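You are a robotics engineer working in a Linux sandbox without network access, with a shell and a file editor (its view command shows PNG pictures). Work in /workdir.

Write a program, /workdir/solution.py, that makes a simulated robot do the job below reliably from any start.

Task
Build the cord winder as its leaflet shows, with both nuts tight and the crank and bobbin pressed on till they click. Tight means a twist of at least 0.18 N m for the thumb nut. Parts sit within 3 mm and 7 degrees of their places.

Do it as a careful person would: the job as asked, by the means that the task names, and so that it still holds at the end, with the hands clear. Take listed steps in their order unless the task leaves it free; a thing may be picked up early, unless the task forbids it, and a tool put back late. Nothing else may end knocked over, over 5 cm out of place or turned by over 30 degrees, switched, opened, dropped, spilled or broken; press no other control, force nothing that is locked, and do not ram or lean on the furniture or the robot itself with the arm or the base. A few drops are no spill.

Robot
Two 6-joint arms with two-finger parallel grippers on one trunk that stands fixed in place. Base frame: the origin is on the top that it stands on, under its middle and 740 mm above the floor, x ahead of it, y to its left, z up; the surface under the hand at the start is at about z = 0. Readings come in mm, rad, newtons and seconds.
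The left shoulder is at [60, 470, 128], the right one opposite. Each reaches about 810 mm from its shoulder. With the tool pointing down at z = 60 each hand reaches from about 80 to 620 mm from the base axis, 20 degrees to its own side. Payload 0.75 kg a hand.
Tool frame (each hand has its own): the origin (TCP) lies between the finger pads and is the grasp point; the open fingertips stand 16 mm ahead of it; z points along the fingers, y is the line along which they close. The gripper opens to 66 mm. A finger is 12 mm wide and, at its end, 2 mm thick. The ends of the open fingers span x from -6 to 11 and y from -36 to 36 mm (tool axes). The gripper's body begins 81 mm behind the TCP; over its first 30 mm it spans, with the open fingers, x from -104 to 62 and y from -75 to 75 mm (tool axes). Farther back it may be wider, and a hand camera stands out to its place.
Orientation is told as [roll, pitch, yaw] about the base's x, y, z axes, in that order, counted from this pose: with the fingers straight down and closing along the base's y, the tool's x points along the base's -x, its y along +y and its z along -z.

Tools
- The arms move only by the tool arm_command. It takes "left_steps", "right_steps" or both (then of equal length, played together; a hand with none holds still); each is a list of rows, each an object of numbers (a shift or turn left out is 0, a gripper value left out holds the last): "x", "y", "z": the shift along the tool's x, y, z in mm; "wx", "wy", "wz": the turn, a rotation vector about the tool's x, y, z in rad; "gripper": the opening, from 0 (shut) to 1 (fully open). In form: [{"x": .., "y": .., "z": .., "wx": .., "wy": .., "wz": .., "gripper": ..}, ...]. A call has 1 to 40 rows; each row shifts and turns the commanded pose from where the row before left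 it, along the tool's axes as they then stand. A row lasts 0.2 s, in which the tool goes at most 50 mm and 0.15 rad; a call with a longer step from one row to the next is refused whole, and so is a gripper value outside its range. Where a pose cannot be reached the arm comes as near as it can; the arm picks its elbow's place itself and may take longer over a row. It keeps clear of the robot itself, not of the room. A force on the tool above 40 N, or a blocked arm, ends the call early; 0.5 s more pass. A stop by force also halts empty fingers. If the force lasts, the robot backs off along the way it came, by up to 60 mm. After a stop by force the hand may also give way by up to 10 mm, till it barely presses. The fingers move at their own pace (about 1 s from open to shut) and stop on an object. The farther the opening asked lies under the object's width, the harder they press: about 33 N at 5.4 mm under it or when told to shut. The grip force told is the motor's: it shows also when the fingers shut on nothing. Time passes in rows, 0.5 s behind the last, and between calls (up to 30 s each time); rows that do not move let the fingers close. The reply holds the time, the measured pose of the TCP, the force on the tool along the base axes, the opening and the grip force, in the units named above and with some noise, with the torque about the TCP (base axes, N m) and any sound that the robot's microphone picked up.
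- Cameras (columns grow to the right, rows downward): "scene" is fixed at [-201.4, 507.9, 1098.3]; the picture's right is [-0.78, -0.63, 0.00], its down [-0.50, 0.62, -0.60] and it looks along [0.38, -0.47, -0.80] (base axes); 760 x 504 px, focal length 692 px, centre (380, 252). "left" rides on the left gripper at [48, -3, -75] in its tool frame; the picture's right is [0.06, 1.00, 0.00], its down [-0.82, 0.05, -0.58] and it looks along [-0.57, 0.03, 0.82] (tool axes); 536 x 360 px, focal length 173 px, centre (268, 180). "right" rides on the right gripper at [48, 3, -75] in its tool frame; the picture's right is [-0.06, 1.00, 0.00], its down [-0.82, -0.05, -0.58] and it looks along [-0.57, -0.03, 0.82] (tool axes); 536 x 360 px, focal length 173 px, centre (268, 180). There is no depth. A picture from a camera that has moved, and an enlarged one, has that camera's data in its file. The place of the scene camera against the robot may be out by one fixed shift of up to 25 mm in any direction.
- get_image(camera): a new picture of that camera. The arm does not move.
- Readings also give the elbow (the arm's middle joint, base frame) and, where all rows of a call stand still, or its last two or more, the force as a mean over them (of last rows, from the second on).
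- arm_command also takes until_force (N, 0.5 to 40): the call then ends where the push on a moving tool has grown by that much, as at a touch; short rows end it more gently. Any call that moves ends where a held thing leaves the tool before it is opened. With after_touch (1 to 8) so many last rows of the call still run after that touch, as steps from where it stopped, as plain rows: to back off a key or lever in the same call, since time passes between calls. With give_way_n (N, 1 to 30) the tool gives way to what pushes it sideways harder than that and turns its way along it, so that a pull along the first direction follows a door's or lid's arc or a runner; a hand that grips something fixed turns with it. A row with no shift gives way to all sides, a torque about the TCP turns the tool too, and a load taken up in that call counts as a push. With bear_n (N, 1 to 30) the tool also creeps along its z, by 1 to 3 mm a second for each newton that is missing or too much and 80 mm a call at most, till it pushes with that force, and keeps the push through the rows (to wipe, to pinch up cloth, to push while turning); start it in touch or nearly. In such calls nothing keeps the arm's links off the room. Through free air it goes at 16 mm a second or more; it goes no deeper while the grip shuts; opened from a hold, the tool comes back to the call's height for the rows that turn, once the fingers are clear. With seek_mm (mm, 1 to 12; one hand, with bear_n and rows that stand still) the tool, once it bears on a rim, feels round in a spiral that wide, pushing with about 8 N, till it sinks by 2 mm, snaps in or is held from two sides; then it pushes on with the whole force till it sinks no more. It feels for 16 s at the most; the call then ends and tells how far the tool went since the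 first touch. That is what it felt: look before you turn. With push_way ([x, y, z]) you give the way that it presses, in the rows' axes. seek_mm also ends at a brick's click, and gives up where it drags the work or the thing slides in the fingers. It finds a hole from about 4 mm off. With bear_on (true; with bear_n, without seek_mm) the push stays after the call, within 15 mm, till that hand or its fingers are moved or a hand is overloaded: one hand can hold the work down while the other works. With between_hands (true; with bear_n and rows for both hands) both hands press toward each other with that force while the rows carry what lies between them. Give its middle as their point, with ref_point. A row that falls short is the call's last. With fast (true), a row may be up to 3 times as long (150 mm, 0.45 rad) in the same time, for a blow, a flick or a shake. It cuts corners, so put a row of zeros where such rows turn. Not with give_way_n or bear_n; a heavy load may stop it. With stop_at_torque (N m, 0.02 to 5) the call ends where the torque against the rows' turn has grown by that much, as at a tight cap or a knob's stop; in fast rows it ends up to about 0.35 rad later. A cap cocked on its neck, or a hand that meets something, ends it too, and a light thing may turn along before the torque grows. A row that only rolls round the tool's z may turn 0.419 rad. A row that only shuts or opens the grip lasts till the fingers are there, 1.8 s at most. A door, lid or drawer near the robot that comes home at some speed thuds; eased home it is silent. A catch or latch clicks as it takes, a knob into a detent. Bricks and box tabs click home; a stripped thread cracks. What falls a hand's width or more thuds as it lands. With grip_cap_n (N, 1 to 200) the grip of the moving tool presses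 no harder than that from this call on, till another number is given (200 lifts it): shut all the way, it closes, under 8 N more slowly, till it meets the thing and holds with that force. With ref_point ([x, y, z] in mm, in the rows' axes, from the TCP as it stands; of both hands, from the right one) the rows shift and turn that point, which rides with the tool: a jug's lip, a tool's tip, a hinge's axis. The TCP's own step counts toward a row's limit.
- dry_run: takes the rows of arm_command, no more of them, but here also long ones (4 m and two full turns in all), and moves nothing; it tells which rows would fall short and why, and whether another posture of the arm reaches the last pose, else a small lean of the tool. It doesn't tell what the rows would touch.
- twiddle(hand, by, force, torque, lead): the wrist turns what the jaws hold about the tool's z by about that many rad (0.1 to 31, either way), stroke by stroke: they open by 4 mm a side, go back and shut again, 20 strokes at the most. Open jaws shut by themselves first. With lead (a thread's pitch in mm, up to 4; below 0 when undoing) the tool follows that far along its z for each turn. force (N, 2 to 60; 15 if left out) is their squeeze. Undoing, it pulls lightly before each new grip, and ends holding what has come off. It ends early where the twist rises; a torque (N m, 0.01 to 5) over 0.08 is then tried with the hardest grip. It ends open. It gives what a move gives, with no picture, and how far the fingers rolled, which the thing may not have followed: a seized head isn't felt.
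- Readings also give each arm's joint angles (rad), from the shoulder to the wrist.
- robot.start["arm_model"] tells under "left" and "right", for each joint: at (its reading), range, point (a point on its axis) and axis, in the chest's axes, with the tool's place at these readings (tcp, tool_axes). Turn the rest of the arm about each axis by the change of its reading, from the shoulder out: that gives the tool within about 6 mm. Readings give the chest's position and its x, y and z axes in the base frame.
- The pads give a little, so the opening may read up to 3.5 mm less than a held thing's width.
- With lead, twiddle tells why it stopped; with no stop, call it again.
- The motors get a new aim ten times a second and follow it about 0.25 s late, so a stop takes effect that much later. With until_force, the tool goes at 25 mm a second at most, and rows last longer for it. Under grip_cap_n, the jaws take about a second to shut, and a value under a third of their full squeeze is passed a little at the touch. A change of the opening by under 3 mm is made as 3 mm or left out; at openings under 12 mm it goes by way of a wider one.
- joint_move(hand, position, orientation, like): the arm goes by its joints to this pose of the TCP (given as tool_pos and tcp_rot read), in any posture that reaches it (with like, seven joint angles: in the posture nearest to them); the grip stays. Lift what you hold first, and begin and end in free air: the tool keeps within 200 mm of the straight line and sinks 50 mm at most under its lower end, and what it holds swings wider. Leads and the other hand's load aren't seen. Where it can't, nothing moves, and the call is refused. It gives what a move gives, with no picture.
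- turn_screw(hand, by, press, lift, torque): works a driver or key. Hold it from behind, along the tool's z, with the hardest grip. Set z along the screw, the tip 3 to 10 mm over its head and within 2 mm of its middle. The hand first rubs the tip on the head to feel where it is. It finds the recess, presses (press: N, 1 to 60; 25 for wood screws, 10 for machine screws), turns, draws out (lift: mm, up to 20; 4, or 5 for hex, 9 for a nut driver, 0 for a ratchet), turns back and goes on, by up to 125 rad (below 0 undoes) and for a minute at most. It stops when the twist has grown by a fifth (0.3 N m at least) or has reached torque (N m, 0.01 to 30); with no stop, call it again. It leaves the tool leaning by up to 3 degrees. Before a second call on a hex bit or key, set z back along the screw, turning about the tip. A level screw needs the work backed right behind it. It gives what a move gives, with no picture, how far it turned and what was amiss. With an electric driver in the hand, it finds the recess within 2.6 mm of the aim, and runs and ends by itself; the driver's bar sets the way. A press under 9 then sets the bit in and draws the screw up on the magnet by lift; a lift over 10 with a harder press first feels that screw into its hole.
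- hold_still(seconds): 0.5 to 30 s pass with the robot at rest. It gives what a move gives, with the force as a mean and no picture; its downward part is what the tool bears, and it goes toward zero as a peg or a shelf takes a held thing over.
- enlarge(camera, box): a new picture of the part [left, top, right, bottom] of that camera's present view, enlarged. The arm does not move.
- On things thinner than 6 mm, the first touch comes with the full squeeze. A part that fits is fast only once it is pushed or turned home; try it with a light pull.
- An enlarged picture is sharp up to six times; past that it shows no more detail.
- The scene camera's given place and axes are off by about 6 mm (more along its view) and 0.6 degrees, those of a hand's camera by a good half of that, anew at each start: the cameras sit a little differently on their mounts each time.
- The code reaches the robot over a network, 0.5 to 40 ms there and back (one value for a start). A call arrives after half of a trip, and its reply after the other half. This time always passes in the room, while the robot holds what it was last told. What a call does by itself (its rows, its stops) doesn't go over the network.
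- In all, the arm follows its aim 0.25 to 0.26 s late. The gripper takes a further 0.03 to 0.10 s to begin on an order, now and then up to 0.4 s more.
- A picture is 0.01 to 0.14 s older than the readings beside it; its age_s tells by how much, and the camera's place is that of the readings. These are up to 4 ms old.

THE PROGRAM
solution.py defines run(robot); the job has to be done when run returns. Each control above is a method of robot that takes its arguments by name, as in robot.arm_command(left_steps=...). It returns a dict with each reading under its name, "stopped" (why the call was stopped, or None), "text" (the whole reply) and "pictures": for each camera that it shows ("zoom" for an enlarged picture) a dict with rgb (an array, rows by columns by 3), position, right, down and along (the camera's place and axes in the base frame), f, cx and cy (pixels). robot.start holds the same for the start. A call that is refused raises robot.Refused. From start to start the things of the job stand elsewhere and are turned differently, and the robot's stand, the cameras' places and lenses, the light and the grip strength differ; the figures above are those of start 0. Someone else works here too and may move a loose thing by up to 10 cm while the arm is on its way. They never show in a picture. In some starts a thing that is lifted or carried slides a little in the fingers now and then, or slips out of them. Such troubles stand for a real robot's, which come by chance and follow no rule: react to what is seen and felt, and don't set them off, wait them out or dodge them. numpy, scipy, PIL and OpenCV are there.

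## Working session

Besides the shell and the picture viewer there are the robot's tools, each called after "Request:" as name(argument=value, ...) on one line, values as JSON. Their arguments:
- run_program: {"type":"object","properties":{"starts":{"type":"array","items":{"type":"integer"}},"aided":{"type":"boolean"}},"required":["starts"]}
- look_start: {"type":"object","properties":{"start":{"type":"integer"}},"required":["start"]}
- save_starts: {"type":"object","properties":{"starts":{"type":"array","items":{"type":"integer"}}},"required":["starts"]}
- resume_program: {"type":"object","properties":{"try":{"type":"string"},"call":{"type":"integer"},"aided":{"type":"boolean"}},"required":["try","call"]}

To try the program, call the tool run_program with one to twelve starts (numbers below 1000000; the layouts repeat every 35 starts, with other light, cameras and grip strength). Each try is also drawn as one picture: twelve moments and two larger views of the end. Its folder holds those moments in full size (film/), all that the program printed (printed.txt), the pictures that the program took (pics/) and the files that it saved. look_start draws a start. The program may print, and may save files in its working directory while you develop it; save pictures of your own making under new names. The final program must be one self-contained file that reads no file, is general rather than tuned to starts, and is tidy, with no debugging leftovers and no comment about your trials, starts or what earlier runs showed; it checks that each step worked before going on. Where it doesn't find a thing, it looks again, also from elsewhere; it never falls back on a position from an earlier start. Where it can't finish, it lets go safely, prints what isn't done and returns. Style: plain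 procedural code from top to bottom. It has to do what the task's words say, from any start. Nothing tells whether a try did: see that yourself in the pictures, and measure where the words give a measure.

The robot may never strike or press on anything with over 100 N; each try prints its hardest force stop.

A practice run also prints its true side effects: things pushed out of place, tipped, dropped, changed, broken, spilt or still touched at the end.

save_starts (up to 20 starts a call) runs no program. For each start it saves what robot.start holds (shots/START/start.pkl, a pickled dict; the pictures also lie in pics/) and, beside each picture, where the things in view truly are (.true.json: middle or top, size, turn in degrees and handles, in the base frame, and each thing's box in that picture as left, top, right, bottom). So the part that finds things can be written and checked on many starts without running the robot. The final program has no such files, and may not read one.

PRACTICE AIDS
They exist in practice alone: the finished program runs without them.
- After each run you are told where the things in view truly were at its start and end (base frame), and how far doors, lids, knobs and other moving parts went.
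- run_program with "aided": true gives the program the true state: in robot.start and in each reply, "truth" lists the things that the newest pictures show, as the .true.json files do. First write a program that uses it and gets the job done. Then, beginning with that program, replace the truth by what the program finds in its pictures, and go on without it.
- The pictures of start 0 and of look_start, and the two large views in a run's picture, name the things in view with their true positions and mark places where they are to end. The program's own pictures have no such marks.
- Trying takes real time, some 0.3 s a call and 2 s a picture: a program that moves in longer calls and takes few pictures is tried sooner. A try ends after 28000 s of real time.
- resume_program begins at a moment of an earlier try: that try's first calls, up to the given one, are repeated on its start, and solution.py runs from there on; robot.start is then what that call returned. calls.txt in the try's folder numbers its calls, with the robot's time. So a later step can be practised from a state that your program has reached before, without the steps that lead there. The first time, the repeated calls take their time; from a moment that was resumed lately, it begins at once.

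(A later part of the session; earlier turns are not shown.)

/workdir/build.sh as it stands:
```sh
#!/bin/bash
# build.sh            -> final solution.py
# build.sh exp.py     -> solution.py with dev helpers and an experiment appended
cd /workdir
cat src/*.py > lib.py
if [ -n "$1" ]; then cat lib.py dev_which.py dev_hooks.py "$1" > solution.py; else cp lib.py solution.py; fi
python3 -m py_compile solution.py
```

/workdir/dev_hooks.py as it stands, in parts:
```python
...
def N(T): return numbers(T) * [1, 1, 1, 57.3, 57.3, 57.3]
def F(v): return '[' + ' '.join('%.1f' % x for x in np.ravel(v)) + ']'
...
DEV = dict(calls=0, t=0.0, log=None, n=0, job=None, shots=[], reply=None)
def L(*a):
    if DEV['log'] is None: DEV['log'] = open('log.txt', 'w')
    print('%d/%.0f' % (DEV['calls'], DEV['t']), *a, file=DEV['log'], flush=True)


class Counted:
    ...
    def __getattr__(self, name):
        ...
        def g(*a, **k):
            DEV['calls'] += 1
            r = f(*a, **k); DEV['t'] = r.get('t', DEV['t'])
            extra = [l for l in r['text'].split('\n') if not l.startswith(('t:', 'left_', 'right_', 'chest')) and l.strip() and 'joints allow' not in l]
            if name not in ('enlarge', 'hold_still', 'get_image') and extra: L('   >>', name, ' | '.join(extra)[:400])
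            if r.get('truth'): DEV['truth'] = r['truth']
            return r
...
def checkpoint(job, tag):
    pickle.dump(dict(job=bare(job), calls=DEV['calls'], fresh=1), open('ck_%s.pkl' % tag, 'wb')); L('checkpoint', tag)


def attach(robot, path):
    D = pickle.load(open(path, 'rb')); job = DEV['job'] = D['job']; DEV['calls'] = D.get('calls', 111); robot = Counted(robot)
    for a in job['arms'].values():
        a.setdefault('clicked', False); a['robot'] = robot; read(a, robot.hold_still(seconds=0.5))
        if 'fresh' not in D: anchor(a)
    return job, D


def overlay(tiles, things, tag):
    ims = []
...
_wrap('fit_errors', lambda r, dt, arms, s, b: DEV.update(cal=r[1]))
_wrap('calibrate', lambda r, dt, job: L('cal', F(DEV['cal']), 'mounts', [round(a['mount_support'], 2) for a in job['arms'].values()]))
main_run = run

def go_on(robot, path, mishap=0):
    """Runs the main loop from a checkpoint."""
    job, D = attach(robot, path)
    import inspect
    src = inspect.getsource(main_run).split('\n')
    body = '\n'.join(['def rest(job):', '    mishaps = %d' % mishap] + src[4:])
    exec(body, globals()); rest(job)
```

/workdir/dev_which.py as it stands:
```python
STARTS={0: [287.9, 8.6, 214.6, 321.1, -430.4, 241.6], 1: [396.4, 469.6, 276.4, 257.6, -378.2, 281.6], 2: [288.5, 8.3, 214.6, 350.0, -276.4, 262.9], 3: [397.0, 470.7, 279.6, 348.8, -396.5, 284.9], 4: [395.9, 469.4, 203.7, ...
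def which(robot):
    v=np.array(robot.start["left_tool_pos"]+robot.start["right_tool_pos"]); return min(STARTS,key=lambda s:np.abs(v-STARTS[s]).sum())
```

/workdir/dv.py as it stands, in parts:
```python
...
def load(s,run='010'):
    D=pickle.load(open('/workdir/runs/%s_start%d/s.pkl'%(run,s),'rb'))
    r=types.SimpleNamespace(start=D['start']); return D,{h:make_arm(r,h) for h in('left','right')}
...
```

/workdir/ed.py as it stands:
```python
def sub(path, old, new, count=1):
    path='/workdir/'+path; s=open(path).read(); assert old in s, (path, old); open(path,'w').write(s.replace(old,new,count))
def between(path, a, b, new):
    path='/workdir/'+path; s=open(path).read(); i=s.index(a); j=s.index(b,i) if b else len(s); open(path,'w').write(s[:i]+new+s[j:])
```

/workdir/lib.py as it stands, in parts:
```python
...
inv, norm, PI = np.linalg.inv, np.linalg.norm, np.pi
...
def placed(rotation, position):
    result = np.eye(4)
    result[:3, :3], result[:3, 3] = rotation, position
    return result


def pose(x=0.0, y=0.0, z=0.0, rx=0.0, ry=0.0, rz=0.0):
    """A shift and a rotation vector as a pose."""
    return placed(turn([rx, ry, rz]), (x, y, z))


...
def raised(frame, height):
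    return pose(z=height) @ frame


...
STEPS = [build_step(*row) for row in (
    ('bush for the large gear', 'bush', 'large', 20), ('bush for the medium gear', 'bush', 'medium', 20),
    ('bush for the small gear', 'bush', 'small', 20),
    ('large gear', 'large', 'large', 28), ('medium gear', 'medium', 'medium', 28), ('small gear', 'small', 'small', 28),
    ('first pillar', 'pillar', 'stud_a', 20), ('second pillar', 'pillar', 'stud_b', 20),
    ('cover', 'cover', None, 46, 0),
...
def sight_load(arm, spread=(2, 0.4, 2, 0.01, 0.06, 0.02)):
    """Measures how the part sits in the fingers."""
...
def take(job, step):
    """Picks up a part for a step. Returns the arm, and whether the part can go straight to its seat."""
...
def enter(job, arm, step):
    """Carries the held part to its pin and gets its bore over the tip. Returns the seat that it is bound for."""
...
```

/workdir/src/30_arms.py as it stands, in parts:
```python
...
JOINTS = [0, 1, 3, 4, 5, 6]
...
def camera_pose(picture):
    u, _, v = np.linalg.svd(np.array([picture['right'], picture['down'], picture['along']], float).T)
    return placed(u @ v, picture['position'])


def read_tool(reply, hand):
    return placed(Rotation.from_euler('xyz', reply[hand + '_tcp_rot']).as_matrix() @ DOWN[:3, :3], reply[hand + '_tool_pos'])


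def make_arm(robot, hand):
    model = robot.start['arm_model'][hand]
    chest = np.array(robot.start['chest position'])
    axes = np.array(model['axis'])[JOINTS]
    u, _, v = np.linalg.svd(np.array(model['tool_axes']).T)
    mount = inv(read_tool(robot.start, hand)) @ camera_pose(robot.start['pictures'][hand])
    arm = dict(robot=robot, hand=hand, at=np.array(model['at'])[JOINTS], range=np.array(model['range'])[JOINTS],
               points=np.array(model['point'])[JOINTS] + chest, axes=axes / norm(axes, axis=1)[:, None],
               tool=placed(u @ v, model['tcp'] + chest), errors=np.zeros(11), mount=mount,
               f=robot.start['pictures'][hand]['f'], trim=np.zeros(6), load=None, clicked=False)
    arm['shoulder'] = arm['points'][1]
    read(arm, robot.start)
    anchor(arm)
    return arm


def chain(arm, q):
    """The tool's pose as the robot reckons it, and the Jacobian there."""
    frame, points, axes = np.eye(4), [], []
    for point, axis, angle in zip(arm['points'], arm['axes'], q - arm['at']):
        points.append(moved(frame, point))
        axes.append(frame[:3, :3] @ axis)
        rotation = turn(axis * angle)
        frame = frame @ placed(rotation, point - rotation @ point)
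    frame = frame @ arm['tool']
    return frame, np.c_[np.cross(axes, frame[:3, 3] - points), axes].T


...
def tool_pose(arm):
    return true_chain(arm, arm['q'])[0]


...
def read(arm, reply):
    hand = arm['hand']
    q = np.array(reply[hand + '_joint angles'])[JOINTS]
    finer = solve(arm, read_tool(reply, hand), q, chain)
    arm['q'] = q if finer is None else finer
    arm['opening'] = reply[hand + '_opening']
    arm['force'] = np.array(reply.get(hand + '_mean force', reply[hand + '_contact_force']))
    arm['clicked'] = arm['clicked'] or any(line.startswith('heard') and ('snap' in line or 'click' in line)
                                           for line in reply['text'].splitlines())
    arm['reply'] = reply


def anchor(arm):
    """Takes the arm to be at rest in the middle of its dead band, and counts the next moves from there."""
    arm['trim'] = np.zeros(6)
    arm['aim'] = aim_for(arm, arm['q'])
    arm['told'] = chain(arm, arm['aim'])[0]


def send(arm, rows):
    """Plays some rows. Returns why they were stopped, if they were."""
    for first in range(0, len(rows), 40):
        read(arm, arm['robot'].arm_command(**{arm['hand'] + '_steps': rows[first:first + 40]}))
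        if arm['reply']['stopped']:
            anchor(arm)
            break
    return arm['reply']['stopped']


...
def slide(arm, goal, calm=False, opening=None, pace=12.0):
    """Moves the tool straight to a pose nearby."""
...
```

View /workdir/pics/a.jpg

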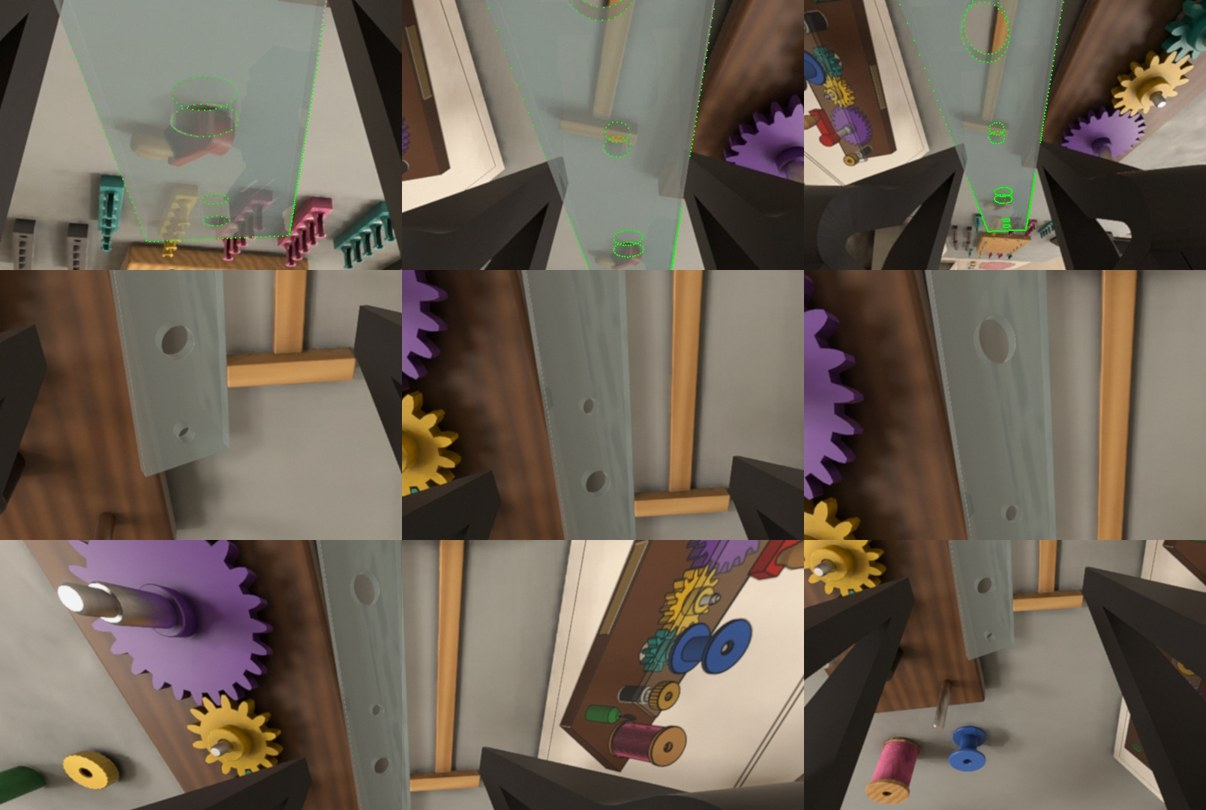

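```bash
cd /workdir && python3 - <<'EOF'
from ed import *
between('src/30_arms.py',"def make_arm","def chain",'''def make_arm(robot, hand):
    """An arm's model and state. Its last joint is counted the way in which the tool turns about its own z."""
    model = robot.start['arm_model'][hand]
    chest = np.array(robot.start['chest position'])
    axes = np.array(model['axis'])[JOINTS]
    u, _, v = np.linalg.svd(np.array(model['tool_axes']).T)
    signs = np.r_[np.ones(5), np.sign(axes[5] @ (u @ v)[:, 2])]
    mount = inv(read_tool(robot.start, hand)) @ camera_pose(robot.start['pictures'][hand])
    arm = dict(robot=robot, hand=hand, signs=signs, at=np.array(model['at'])[JOINTS] * signs,
               range=np.array(model['range'])[JOINTS], points=np.array(model['point'])[JOINTS] + chest,
               axes=axes * (signs / norm(axes, axis=1))[:, None], tool=placed(u @ v, model['tcp'] + chest),
               errors=np.zeros(11), mount=mount, f=robot.start['pictures'][hand]['f'], load=None, clicked=False)
    arm['shoulder'] = arm['points'][1]
    read(arm, robot.start)
    anchor(arm)
    return arm


''')
sub('src/30_arms.py',"q = np.array(reply[hand + '_joint angles'])[JOINTS]","q = np.array(reply[hand + '_joint angles'])[JOINTS] * arm['signs']")
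sub('src/30_arms.py',"""        if arm['reply']['stopped']:
            anchor(arm)
            break""","""        if arm['reply']['stopped'] or 'out of reach' in arm['reply']['text']:
            anchor(arm)
            break""")
sub('dev_hooks.py',"a.setdefault('clicked', False);","""a.setdefault('clicked', False)
        if 'signs' not in a:
            a['signs'] = np.r_[np.ones(5), np.sign(a['axes'][5] @ a['tool'][:3, 2])]
            for k in 'at', 'aim', 'trim': a[k] = a[k] * a['signs']
            a['axes'] = a['axes'] * a['signs'][:, None]; a['errors'][5] *= a['signs'][5]
        pass;""")
between('dev_hooks.py',"def go_on(",None,'''def find_checkpoint(robot):
    """The checkpoint that belongs to the moment that is resumed."""
    import glob
    for path in sorted(glob.glob('/workdir/runs/*/ck_*.pkl'))[::-1]:
        n = path.split('ck_')[1][:-4]
        log = path.split('ck_')[0] + 'log.txt'
        for l in open(log):
            if l.rstrip().endswith('checkpoint ' + n) and abs(float(l.split()[0].split('/')[1]) - robot.start['t']) < 0.6:
                D = pickle.load(open(path, 'rb'))
                q = np.array(robot.start['right_joint angles'])[JOINTS], np.array(robot.start['left_joint angles'])[JOINTS]
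                if all(abs(D['job']['arms'][h]['q'][:3] - v[:3]).max() < 0.03 for h, v in zip(('right', 'left'), q)): return path


def go_on(robot, mishap=0, until=15):
    """Runs the main loop from a checkpoint."""
    path = find_checkpoint(robot)
    job, D = attach(robot, path); L('from', path)
    import inspect
    src = inspect.getsource(main_run).replace("len(job['built']) < len(STEPS)", "len(job['built']) < %d" % until).split('\\n')
    body = '\\n'.join(['def rest(job):', '    mishaps = %d' % mishap] + src[4:])
    exec(body, globals()); rest(job)
''')
sub('dev_hooks.py',"and 'joints allow' not in l]","and 'joints allow' not in l and 'stops so far' not in l]\n            if r.get('stopped'): extra.append(' '.join('%s %s %s open %s' % (h, r[h + '_tool_pos'], r[h + '_tcp_rot'], r[h + '_opening']) for h in ('left', 'right') if h in r['stopped']))")
sub('dev_hooks.py',"[round(a['mount_support'], 2) for a in job['arms'].values()]","' '.join('%.2f' % a['mount_support'] for a in job['arms'].values())")
EOF
cat > exp.py <<'EOF'


def run(robot):
    job, D = attach(robot, find_checkpoint(robot))
    step = STEPS[8]
    arm, direct = take(job, step)
    for k in range(3):
        t = tool_pose(arm)
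        slide(arm, pose(-30, -30) @ t); sight_load(arm)
        slide(arm, t); sight_load(arm)
    enter(job, arm, step)
EOF
./build.sh exp.py
```

```text
(no output)
```

Request:
resume_program(try="runs/030_start5", call=551)

```text
start 5: the program crashed; ended at 810 s after 23 calls; force stops 0; side effects: none; picture: runs/031_start5/film.png
truly, at the start (base frame, mm): winder base middle [341.0, -52.0, 33.0], turned -89.0 degrees; white bush middle [522.0, -429.0, 4.0], turned -178.0 degrees; white bush middle [125.0, -229.0, 4.0], turned 34.0 degrees; white bush middle [455.0, -295.0, 4.0], turned -169.0 degrees; large gear middle [191.0, 114.0, 27.0], turned 138.0 degrees; medium gear middle [532.0, 216.0, 9.0], turned 30.0 degrees; small gear middle [308.0, 222.0, 28.0], turned -43.0 degrees; black pillar middle [238.0, -311.0, 13.0], turned 4.0 degrees; black pillar middle [426.0, -367.0, 13.0], turned -146.0 degrees; gear cover middle [452.0, -27.0, 15.0], turned -90.0 degrees; cord spool middle [298.0, -274.0, 25.0], turned -94.0 degrees; cord guide middle [161.0, -68.0, 28.0], turned -166.0 degrees; thumb nut middle [144.0, -278.0, 7.0], turned 31.0 degrees; thumb nut middle [218.0, -65.0, 7.0], turned 149.0 degrees; crank middle [409.0, 234.0, 10.0], turned 68.0 degrees; empty bobbin middle [378.0, -264.0, 15.0], turned -50.0 degrees
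truly, at the end (base frame, mm): winder base middle [341.0, -52.0, 33.0], turned -89.0 degrees; large gear middle [339.0, 11.0, 55.0], turned 46.0 degrees; medium gear middle [341.0, -47.0, 37.0], turned -37.0 degrees; small gear middle [341.0, -84.0, 56.0], turned 55.0 degrees; black pillar middle [342.0, -124.0, 33.0], turned -82.0 degrees; black pillar middle [338.0, 66.0, 33.0], turned -73.0 degrees; gear cover middle [447.0, -24.0, 15.0], turned -77.0 degrees; cord spool middle [298.0, -274.0, 25.0], turned -94.0 degrees; cord guide middle [161.0, -68.0, 28.0], turned -166.0 degrees; thumb nut middle [144.0, -278.0, 7.0], turned 31.0 degrees; thumb nut middle [218.0, -65.0, 7.0], turned 149.0 degrees; crank middle [409.0, 234.0, 10.0], turned 68.0 degrees; empty bobbin middle [378.0, -264.0, 15.0], turned -50.0 degrees; cover rest middle [452.0, -30.0, 6.0], turned -90.0 degrees; winder leaflet middle [631.0, -105.0, 133.0], turned -87.0 degrees; pink peg bar middle [286.0, 378.0, 13.0], turned -87.0 degrees
Traceback (most recent call last):
  File "solution.py", line 1971, in run
    arm, direct = take(job, step)
                  ~~~~^^^^^^^^^^^
  File "solution.py", line 1855, in g
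    try: r = f(*a, **k)
             ~^^^^^^^^^
  File "solution.py", line 1461, in take
    rise(job, arm)
    ~~~~^^^^^^^^^^
  File "solution.py", line 1409, in rise
    slide(arm, goal)
    ~~~~~^^^^^^^^^^^
  File "solution.py", line 433, in slide
    follow(arm, path, calm, opening)
    ~~~~~~^^^^^^^^^^^^^^^^^^^^^^^^^^
  File "solution.py", line 422, in follow
    drive(arm, aims + (swaying(rest) if calm else [aims[-1], rest]), opening)
    ~~~~~^^^^^^^^^^^^^^^^^^^^^^^^^^^^^^^^^^^^^^^^^^^^^^^^^^^^^^^^^^^^^^^^^^^^
  File "solution.py", line 1855, in g
    try: r = f(*a, **k)
             ~^^^^^^^^^
  File "solution.py", line 390, in drive
    raise RuntimeError('the %s arm was %s' % (arm['hand'], arm['reply']['stopped']))
RuntimeError: the right arm was stopped in row 9 (right hand): the held thing left the tool; the commanded pose is now the measured one
```

```bash
cd /workdir && cut -c1-330 runs/031_start5/log.txt | head -40
```

```text
553/772 choose cover [457.7 -29.6 14.0] score 1.59 right lean 20 direct 0s
559/784  find ('[-1.1 0.3 0.3]', 'sup 0.77 score 1.67')
569/802   poise miss 1.73 calls 4
571/804   dip left -2.2 calls 2 force [1.2 1.7 2.3] off [-0.6 1.9
572/806   shut to 38.9 force 31.8
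574/810    >> arm_command stopped in row 9 (right hand): the held thing left the tool; the commanded pose is now the measured one | left [271.3, 403.3, 200.8] [0.002, 0.033, -0.311] open 31.7 right [452.3, -29.0, 111.4] [0.035, -0.356, 1.524] open 0.0
574/810 !! drive the right arm was stopped in row 9 (right hand): the held thing left the tool; the commanded pose is now the measured one
```

```bash
cd /workdir && cat > exp.py <<'EOF'


def rise(job, arm):
    for k in range(12):
        slide(arm, raised(tool_pose(arm), 11))
        L('z', F(tool_pose(arm)[:3, 3]), 'force', F(arm['force']), 'grip', arm['reply']['right_grip_force'])
        sight_load(arm)
        L('   rot', F(N(arm['load']['pose'] @ inv(DEV.setdefault('h0', arm['load']['pose'])))))


def run(robot):
    job, D = attach(robot, find_checkpoint(robot))
    step = STEPS[8]
    try: arm, direct = take(job, step)
    except RuntimeError: pass
EOF
./build.sh exp.py
```

```text
(no output)
```

Request:
resume_program(try="runs/030_start5", call=551)

```text
start 5: the program ran to its end; ended at 827 s after 81 calls; force stops 0; side effects: cw cover is still touched; picture: runs/032_start5/film.png
truly, at the start (base frame, mm): winder base middle [341.0, -52.0, 33.0], turned -89.0 degrees; white bush middle [522.0, -429.0, 4.0], turned -178.0 degrees; white bush middle [125.0, -229.0, 4.0], turned 34.0 degrees; white bush middle [455.0, -295.0, 4.0], turned -169.0 degrees; large gear middle [191.0, 114.0, 27.0], turned 138.0 degrees; medium gear middle [532.0, 216.0, 9.0], turned 30.0 degrees; small gear middle [308.0, 222.0, 28.0], turned -43.0 degrees; black pillar middle [238.0, -311.0, 13.0], turned 4.0 degrees; black pillar middle [426.0, -367.0, 13.0], turned -146.0 degrees; gear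 cover middle [452.0, -27.0, 15.0], turned -90.0 degrees; cord spool middle [298.0, -274.0, 25.0], turned -94.0 degrees; cord guide middle [161.0, -68.0, 28.0], turned -166.0 degrees; thumb nut middle [144.0, -278.0, 7.0], turned 31.0 degrees; thumb nut middle [218.0, -65.0, 7.0], turned 149.0 degrees; crank middle [409.0, 234.0, 10.0], turned 68.0 degrees; empty bobbin middle [378.0, -264.0, 15.0], turned -50.0 degrees
truly, at the end (base frame, mm): winder base middle [341.0, -52.0, 33.0], turned -89.0 degrees; large gear middle [339.0, 11.0, 55.0], turned 46.0 degrees; medium gear middle [341.0, -47.0, 37.0], turned -37.0 degrees; small gear middle [341.0, -84.0, 56.0], turned 55.0 degrees; black pillar middle [342.0, -124.0, 33.0], turned -82.0 degrees; black pillar middle [338.0, 66.0, 33.0], turned -73.0 degrees; gear cover middle [448.0, -25.0, 103.0], turned -90.0 degrees; cord spool middle [298.0, -274.0, 25.0], turned -94.0 degrees; cord guide middle [161.0, -68.0, 28.0], turned -166.0 degrees; thumb nut middle [144.0, -278.0, 7.0], turned 31.0 degrees; thumb nut middle [218.0, -65.0, 7.0], turned 149.0 degrees; crank middle [409.0, 234.0, 10.0], turned 68.0 degrees; empty bobbin middle [378.0, -264.0, 15.0], turned -50.0 degrees; cover rest middle [452.0, -30.0, 6.0], turned -90.0 degrees; winder leaflet middle [631.0, -105.0, 133.0], turned -87.0 degrees; pink peg bar middle [286.0, 378.0, 13.0], turned -87.0 degrees
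```

```bash
cd /workdir && cut -c1-200 runs/032_start5/log.txt | sed -n '4,50p'
```

```text
567/795   dip left -0.6 calls 1 force [-6.1 -6.5 0.7] off [-0.1 0.0
568/797   shut to 38.9 force 31.8
569/798 z [455.1 -31.3 27.9] force [-1.0 -1.8 -3.2] grip 31.9
573/799   load sup 0.74 d [-0.0 -0.1 0.5 0.0 -0.0 -0.0] held [3.3 0.0 12.1] open 38.9
573/799    rot [0.0 0.0 0.0 0.0 -0.0 -0.0]
574/800 z [454.4 -31.5 33.9] force [-0.9 -2.1 -2.9] grip 32.0
578/802   load sup 0.72 d [-0.0 0.0 -0.0 0.0 0.0 0.0] held [3.3 0.0 12.1] open 38.9
578/802    rot [-0.0 0.0 0.0 -0.0 -0.0 0.0]
579/803 z [453.7 -31.6 40.4] force [5.2 5.0 -2.2] grip 31.6
583/804   load sup 0.73 d [-0.0 -0.0 -0.0 -0.0 -0.0 0.0] held [3.3 0.0 12.1] open 38.9
583/804    rot [-0.0 0.0 0.0 -0.0 -0.0 0.0]
584/805 z [453.1 -32.0 46.9] force [4.9 4.1 -0.5] grip 31.6
588/806   load sup 0.71 d [-0.0 -0.0 0.0 -0.0 0.0 -0.0] held [3.3 0.0 12.1] open 38.9
588/806    rot [-0.0 0.0 -0.0 -0.0 -0.0 0.0]
589/808 z [454.3 -30.6 55.2] force [4.0 4.0 -1.2] grip 31.6
593/809   load sup 0.70 d [-0.0 0.0 -0.0 0.0 0.0 -0.0] held [3.3 0.0 12.2] open 38.9
593/809    rot [-0.0 0.0 0.0 -0.1 -0.0 0.0]
594/810 z [454.4 -30.3 63.1] force [4.1 5.3 -0.2] grip 31.6
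598/811   load sup 0.68 d [0.0 0.0 -0.0 0.0 0.1 0.0] held [3.3 0.0 12.2] open 38.9
598/811    rot [-0.0 -0.0 0.1 -0.1 -0.0 0.0]
599/813 z [452.8 -30.9 68.1] force [-1.3 -1.8 -3.6] grip 31.9
603/814   load sup 0.69 d [0.0 -0.0 0.0 0.0 0.2 0.0] held [3.3 0.0 12.2] open 38.9
603/814    rot [-0.0 -0.1 0.1 -0.3 -0.1 0.1]
604/815 z [452.6 -31.2 73.2] force [6.0 5.5 -1.6] grip 31.9
608/816   load sup 0.68 d [0.0 0.0 -0.0 -0.0 -0.1 0.0] held [3.3 0.0 12.2] open 38.9
608/816    rot [-0.0 -0.0 0.1 -0.2 -0.1 0.1]
609/818 z [452.1 -31.0 79.0] force [1.1 0.1 -1.7] grip 31.6
613/819   load sup 0.69 d [-0.0 -0.0 -0.0 -0.0 -0.1 0.0] held [3.3 0.0 12.2] open 38.9
613/819    rot [-0.0 -0.0 0.1 -0.1 -0.1 0.0]
614/820 z [452.6 -30.5 89.1] force [7.8 6.3 1.3] grip 31.5
618/821   load sup 0.67 d [0.0 -0.0 -0.0 -0.0 -0.2 0.0] held [3.3 0.0 12.2] open 38.9
618/821    rot [-0.0 0.0 0.1 0.1 -0.0 -0.1]
619/822 z [453.2 -29.7 97.6] force [-3.8 -3.7 -2.3] grip 31.9
623/824   load sup 0.66 d [0.0 0.0 0.0 0.0 -0.0 0.0] held [3.3 0.0 12.2] open 38.9
623/824    rot [-0.0 0.0 0.1 0.1 -0.0 -0.1]
624/825 z [452.8 -28.5 111.9] force [0.2 0.6 0.7] grip 32.3
628/826   load sup 0.66 d [-0.0 -0.0 0.0 0.0 0.2 0.0] held [3.3 0.0 12.1] open 38.9
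628/826    rot [-0.0 0.0 0.0 -0.1 -0.1 -0.0]
632/827   load sup 0.66 d [0.0 -0.0 0.0 -0.0 0.1 -0.0] held [3.3 0.0 12.1] open 38.9
```

```bash
cd /workdir && ls && wc -l src/*.py && cat build.sh && cat src/10_geometry.py src/20_models.py
```

```text
__pycache__
boardp.pkl
boardp2.pkl
boardposes.pkl
build.sh
cal_11.pkl
cal_14.pkl
cal_15.pkl
cal_6.pkl
calposes.pkl
col.py
dev_geo.py
dev_hooks.py
dev_ref.py
dev_which.py
digest.py
dv.py
ed.py
exp.py
explib.py
full.py
lib.py
o1.txt
o2.txt
pics
res.sh
res_4_left.pkl
res_4_right.pkl
res_9_left.pkl
res_9_right.pkl
runs
sheet.sh
shots
solution.py
src
start0
t1.py
t10.py
t11.py
t12.py
t13.py
t14.py
t15.py
t16.py
t17.py
t18.py
t19.py
t2.py
t20.py
t21.py
t22.py
t23.py
t24.py
t25.py
t3.py
t4.py
t5.py
t6.py
t7.py
t8.py
t9.py
util.py
  102 src/10_geometry.py
  117 src/20_models.py
  282 src/30_arms.py
  279 src/40_pictures.py
  107 src/45_travel.py
  130 src/50_calibration.py
  170 src/55_finding.py
  163 src/60_planning.py
  142 src/70_handling.py
  242 src/80_building.py
   80 src/90_main.py
 1814 total
#!/bin/bash
# build.sh            -> final solution.py
# build.sh exp.py     -> solution.py with dev helpers and an experiment appended
cd /workdir
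cat src/*.py > lib.py
if [ -n "$1" ]; then cat lib.py dev_which.py dev_hooks.py "$1" > solution.py; else cp lib.py solution.py; fi
python3 -m py_compile solution.py
"""Builds the cord winder of the leaflet with two arms and their hand cameras.

Everything is found by fitting outlines of simple solid models to pictures.
Lengths are in mm, angles in rad, and a pose is a 4 x 4 matrix.
"""
from contextlib import suppress

import cv2
import numpy as np
from scipy.optimize import least_squares
from scipy.spatial import ConvexHull, cKDTree
from scipy.spatial.transform import Rotation

inv, norm, PI = np.linalg.inv, np.linalg.norm, np.pi


# ---------------------------------------------------------------- geometry

def turn(vector):
    return cv2.Rodrigues(np.array(vector, float))[0]


def placed(rotation, position):
    result = np.eye(4)
    result[:3, :3], result[:3, 3] = rotation, position
    return result


def pose(x=0.0, y=0.0, z=0.0, rx=0.0, ry=0.0, rz=0.0):
    """A shift and a rotation vector as a pose."""
    return placed(turn([rx, ry, rz]), (x, y, z))


def numbers(frame):
    """The shift and the rotation vector of a pose."""
    return np.r_[frame[:3, 3], Rotation.from_matrix(frame[:3, :3]).as_rotvec()]


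def moved(frame, points):
    return np.asarray(points, float) @ frame[:3, :3].T + frame[:3, 3]


def gap(a, b):
    """The shift and turn from pose a to pose b, along the base axes."""
    return numbers(placed(b[:3, :3] @ a[:3, :3].T, b[:3, 3] - a[:3, 3]))


def wrapped(angle, period=2 * PI):
    return (angle + period / 2) % period - period / 2


def heading(frame):
    return np.arctan2(frame[1, 0], frame[0, 0])


def tilt(frame):
    return np.arccos(np.clip(frame[2, 2], -1, 1))


def raised(frame, height):
    return pose(z=height) @ frame


def solid(points, paint):
    """The convex hull of some points, with its colour."""
    points = np.array(points, float)
    hull = ConvexHull(points)
    middle = points.mean(0)
    return dict(points=points, planes=np.unique(hull.equations.round(4), axis=0), paint=paint,
                middle=middle, size=norm(points - middle, axis=1).max())


def lathe(profile, paint, x=0.0, y=0.0, sides=40):
    """A round solid from (radius, height) pairs."""
    angles = np.arange(sides) * 2 * PI / sides
    return solid([(x + r * np.cos(a), y + r * np.sin(a), z) for r, z in profile for a in angles], paint)


def drum(radius, low, high, paint, bevel=0.0, x=0.0, y=0.0):
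    return lathe([(radius - bevel, low), (radius, low + bevel), (radius, high - bevel), (radius - bevel, high)],
                 paint, x, y)


def block(xs, ys, zs, paint, rounding=0.0):
    quarter = np.linspace(0, PI / 2, 4 if rounding else 1)
    corner = np.array([(np.cos(a) * np.cos(b), np.sin(a) * np.cos(b), np.sin(b)) for a in quarter for b in quarter])
    return solid(np.vstack([(xs[i], ys[j], zs[k]) + rounding * (corner - 1) * (2 * np.array([i, j, k]) - 1)
                            for i, j, k in np.ndindex(2, 2, 2)]), paint)


def corners(solids):
    return np.vstack([piece['points'] for piece in solids])


def clearance(points, obstacles):
    """About how far each point lies outside all the (solids, pose) obstacles."""
    least = np.full(len(points), np.inf)
    for solids, frame in obstacles:
        local = moved(inv(frame), points)
        for piece in solids:
            least = np.minimum(least, (local @ piece['planes'][:, :3].T + piece['planes'][:, 3]).max(1))
    return least


# ---------------------------------------------------------------- models

DOWN = pose(ry=PI)
FINGER_TIP = 16.0


def finger(side):
    wedge = [(x, side * y, z) for xs, ys, z in (((-1.3, 8.7), (0, 1.57), FINGER_TIP), ((-19.2, 18.8), (4.65, 24.2), -35))
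             for x in xs for y in ys]
    root = [(x, side * y, z) for x, z in ((-19.5, -35), (19, -35), (26, -41), (29, -50), (27, -57), (20, -81),
                                          (-25, -81), (-27, -55)) for y in (4.7, 26)]
    return [solid(wedge, 'finger'), solid(root, 'finger'), block((-25, 29), sorted((side * 20, side * 62)), (-81, -46), 'finger')]


FINGERS = {side: finger(side) for side in (1, -1)}

BOARD_TOP = 20.0
# Each pin: x, y, radius and the height of its tip, in the frame of the board.
PINS = dict(stud_a=(-118, 0, 2.95, 63), stud_b=(72, 0, 2.95, 63), large=(-63, 0, 2.93, 43), medium=(-5.4, 0, 2.93, 55),
            small=(31.2, 0, 2.93, 43), spool=(110, 34, 4.03, 66), guide=(110, -38, 2.98, 40))
SHAFTS = dict(large_shaft=(-63, 0, 4, 81), small_shaft=(31.2, 0, 4, 83))
SLAB = [block((-139.8, 139.8), (-61.86, 61.86), (2.2, BOARD_TOP), 'wood', 2.7)]
PALM = [block((-104, 64), (-75, 75), (-150, -81), 'finger'), block((25, 72), (-25, 25), (-110, -62), 'finger'),
        block((-55, 55), (-50, 50), (-240, -150), 'finger')]


def pin(x, y, radius, tip):
    return lathe([(radius, BOARD_TOP), (radius, tip - 2.7), (radius - 0.75, tip)], 'steel', x, y, 20)


def rims(height, *radii, x=0.0, y=0.0):
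    """Level circles that show as edges but hide nothing."""
    return [drum(radius, height - 0.02, height, 'glass', x=x, y=y) for radius in radii]


BOARD = SLAB + [pin(*measures) for measures in PINS.values()]
COVER_HOLES = [rim for x, radius in ((-95, 3.5), (-40, 6.5), (17.6, 3.5), (54.2, 6.5), (95, 3.5))
               for height in (0, 6) for rim in rims(height, radius, x=x)]


def gear(teeth, flank, paint):
    """A toothed wheel with its hub; flank holds (radius, half width) pairs of a tooth, from its root out."""
    tooth = np.array([(r, side * w, z) for r, w in flank for side in (1, -1) for z in (0, 8)])
    return ([solid(moved(pose(rz=2 * PI * k / teeth), tooth), paint) for k in range(teeth)]
            + [drum(flank[0][0] + 1, 0, 8, paint), drum(9, 7, 17, paint, 0.5)])


def shaft(shoulder, tip):
    return [lathe([(6, 16), (6, shoulder - 0.5), (5.5, shoulder)], 'steel', sides=24),
            lathe([(4, shoulder - 1), (4, tip - 1.7), (3.1, tip)], 'steel', sides=24)]


EYE = [solid([((5 + np.cos(b)) * np.cos(a), np.sin(b), 49.1 + (5 + np.cos(b)) * np.sin(a))
              for a in np.linspace(k, k + 1, 3) * PI / 6 for b in np.arange(8) * PI / 4], 'steel') for k in range(12)]

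# Each kind of part, standing on its own origin with its bore along z:
#   paints: the colours that it is found by;  period: the turn about z after which it looks the same, 0 if round;
#   width, hold, bite: where the fingers close on it, and how far their tips reach past that height;
#   rolls: the turns about x at which it can also lie;  lying: the width, and x and z of the point to take it by then;
#   teeter: a tilt from which it surely drops back on its foot.
KINDS = dict(
    bush=dict(solids=[drum(9.03, 0, 8, 'flank', 0.5), drum(8.52, 7.9, 8, 'white'), drum(3.97, 8, 8.02, 'hole')],
              paints=['white'], period=0, width=18, hold=4.8, bite=3.5, teeter=0.4, rolls=[90], lying=(18, 0, 4)),
    pillar=dict(solids=[drum(8, 0, 26, 'black', 0.45)] + rims(26, 4.03, 7.55),
                paints=['black'], period=0, width=16, hold=19, bite=7, teeter=0.17, rolls=[90], lying=(16, 0, 17)),
    large=dict(solids=gear(24, [(31.5, 2.87), (34.5, 2.34), (36.5, 1.85), (38.72, 0.78)], 'purple') + shaft(41.2, 53),
               paints=['purple'], period=2 * PI / 24, width=18, hold=13.5, bite=3.8, teeter=0.7, rolls=[128], lying=(12, 0, 28)),
    medium=dict(solids=gear(14, [(16.4, 2.13), (19.9, 2.21), (21.7, 1.79), (23.7, 0.8)], 'yellow') + rims(17, 3.97, 8.5),
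                paints=['yellow'], period=2 * PI / 14, width=18, hold=13.5, bite=3.8, teeter=0.8, rolls=[90, 148, 180], lying=(46, 0, 4)),
    small=dict(solids=gear(10, [(10.4, 2.02), (14.06, 2.12), (15.8, 1.62), (17.7, 0.8)], 'teal') + shaft(26, 55),
               paints=['teal'], period=2 * PI / 10, width=18, hold=13.5, bite=3.8, teeter=0.25, rolls=[106], lying=(12, 0, 22)),
    cover=dict(solids=[block((-109, 109), (-20, 20), (0, 6), 'glass')] + COVER_HOLES,
               paints=[], period=2 * PI, width=40, hold=3, bite=7, teeter=0, rolls=[], lying=None),
    nut=dict(solids=[drum(12.85, 3.6, 13, 'brass', 0.6), drum(8, 0, 4.5, 'brass')] + rims(13, 4.03),
             paints=['brass'], period=0, width=26, hold=8.5, bite=4.5, teeter=0.3, rolls=[90, 180], lying=(26, 0, 8.5)),
    bobbin=dict(solids=[drum(19, 0, 3, 'blue', 0.5), drum(19, 27, 30, 'blue', 0.5), drum(9, 1, 29, 'blue')] + rims(30, 4.92, 18.5),
                paints=['blue'], period=0, width=38, hold=28.5, bite=8, teeter=0.35, rolls=[90], lying=(38, 0, 28.5)),
    crank=dict(solids=[drum(11, 0, 13.6, 'red', 0.5), block((5, 47), (-6.85, 6.85), (0, 8.2), 'red', 1.2),
                       lathe([(2.7, 7.3), (8.05, 19.1), (8.5, 30.4), (6.2, 35.8)], 'pale', 38.1)],
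               paints=['red', 'pale'], period=2 * PI, width=22, hold=7, bite=5, teeter=0.3, rolls=[90, -90], lying=(16.5, 38.1, 25)),
    guide=dict(solids=[lathe([(8.4, 0), (9, 0.6), (9, 30.1), (4, 36)], 'green'), drum(1, 35, 44, 'steel')] + EYE,
               paints=['green'], period=PI, width=18, hold=22, bite=7, teeter=0.12, rolls=[90], lying=(18, 0, 22)),
    spool=dict(solids=[drum(21, 0, 3.9, 'pale', 0.4), drum(21, 46.1, 50, 'pale', 0.4), drum(19, 3.9, 46.1, 'pink')] + rims(50, 5.15),
               paints=['pale', 'pink'], period=0, width=42, hold=48, bite=9, teeter=0.3, rolls=[90], lying=(38, 0, 30)))


def build_step(name, kind, onto, height, yaw=None):
    """A part's seat in the frame of the board, its pin, and the heights between which its bores meet their pins."""
    step = dict(name=name, kind=kind, keyed=yaw is not None)
    if kind == 'cover':
        return dict(step, seat=pose(-23, 0, height), pin=None, entry=69.2, last=63, bores=[(-95, 0, 0), (95, 0, 0)])
    x, y, _, tip = measures = {**PINS, **SHAFTS}[onto]
    return dict(step, seat=pose(x, y, height, rz=yaw or 0), pin=measures, entry=tip, last=tip, bores=[(0, 0, 0)])


STEPS = [build_step(*row) for row in (
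    ('bush for the large gear', 'bush', 'large', 20), ('bush for the medium gear', 'bush', 'medium', 20),
    ('bush for the small gear', 'bush', 'small', 20),
    ('large gear', 'large', 'large', 28), ('medium gear', 'medium', 'medium', 28), ('small gear', 'small', 'small', 28),
    ('first pillar', 'pillar', 'stud_a', 20), ('second pillar', 'pillar', 'stud_b', 20),
    ('cover', 'cover', None, 46, 0),
    ('first thumb nut', 'nut', 'stud_a', 52), ('second thumb nut', 'nut', 'stud_b', 52),
    ('bobbin', 'bobbin', 'small_shaft', 54), ('crank', 'crank', 'large_shaft', 69.2, 0),
    ('cord guide', 'guide', 'guide', 20, PI / 2), ('cord spool', 'spool', 'spool', 20))]


def thing(part, within=np.eye(4)):
    """A part's solids and pose. A part is a dict with its kind and its pose in the base, the tool or the board."""
    return KINDS[part['kind']]['solids'], within @ part['pose']


def middle(part):
    """The middle of a part's box, in the base frame."""
    points = corners(KINDS[part['kind']]['solids'])
    return moved(part['pose'], (points.min(0) + points.max(0)) / 2)
```

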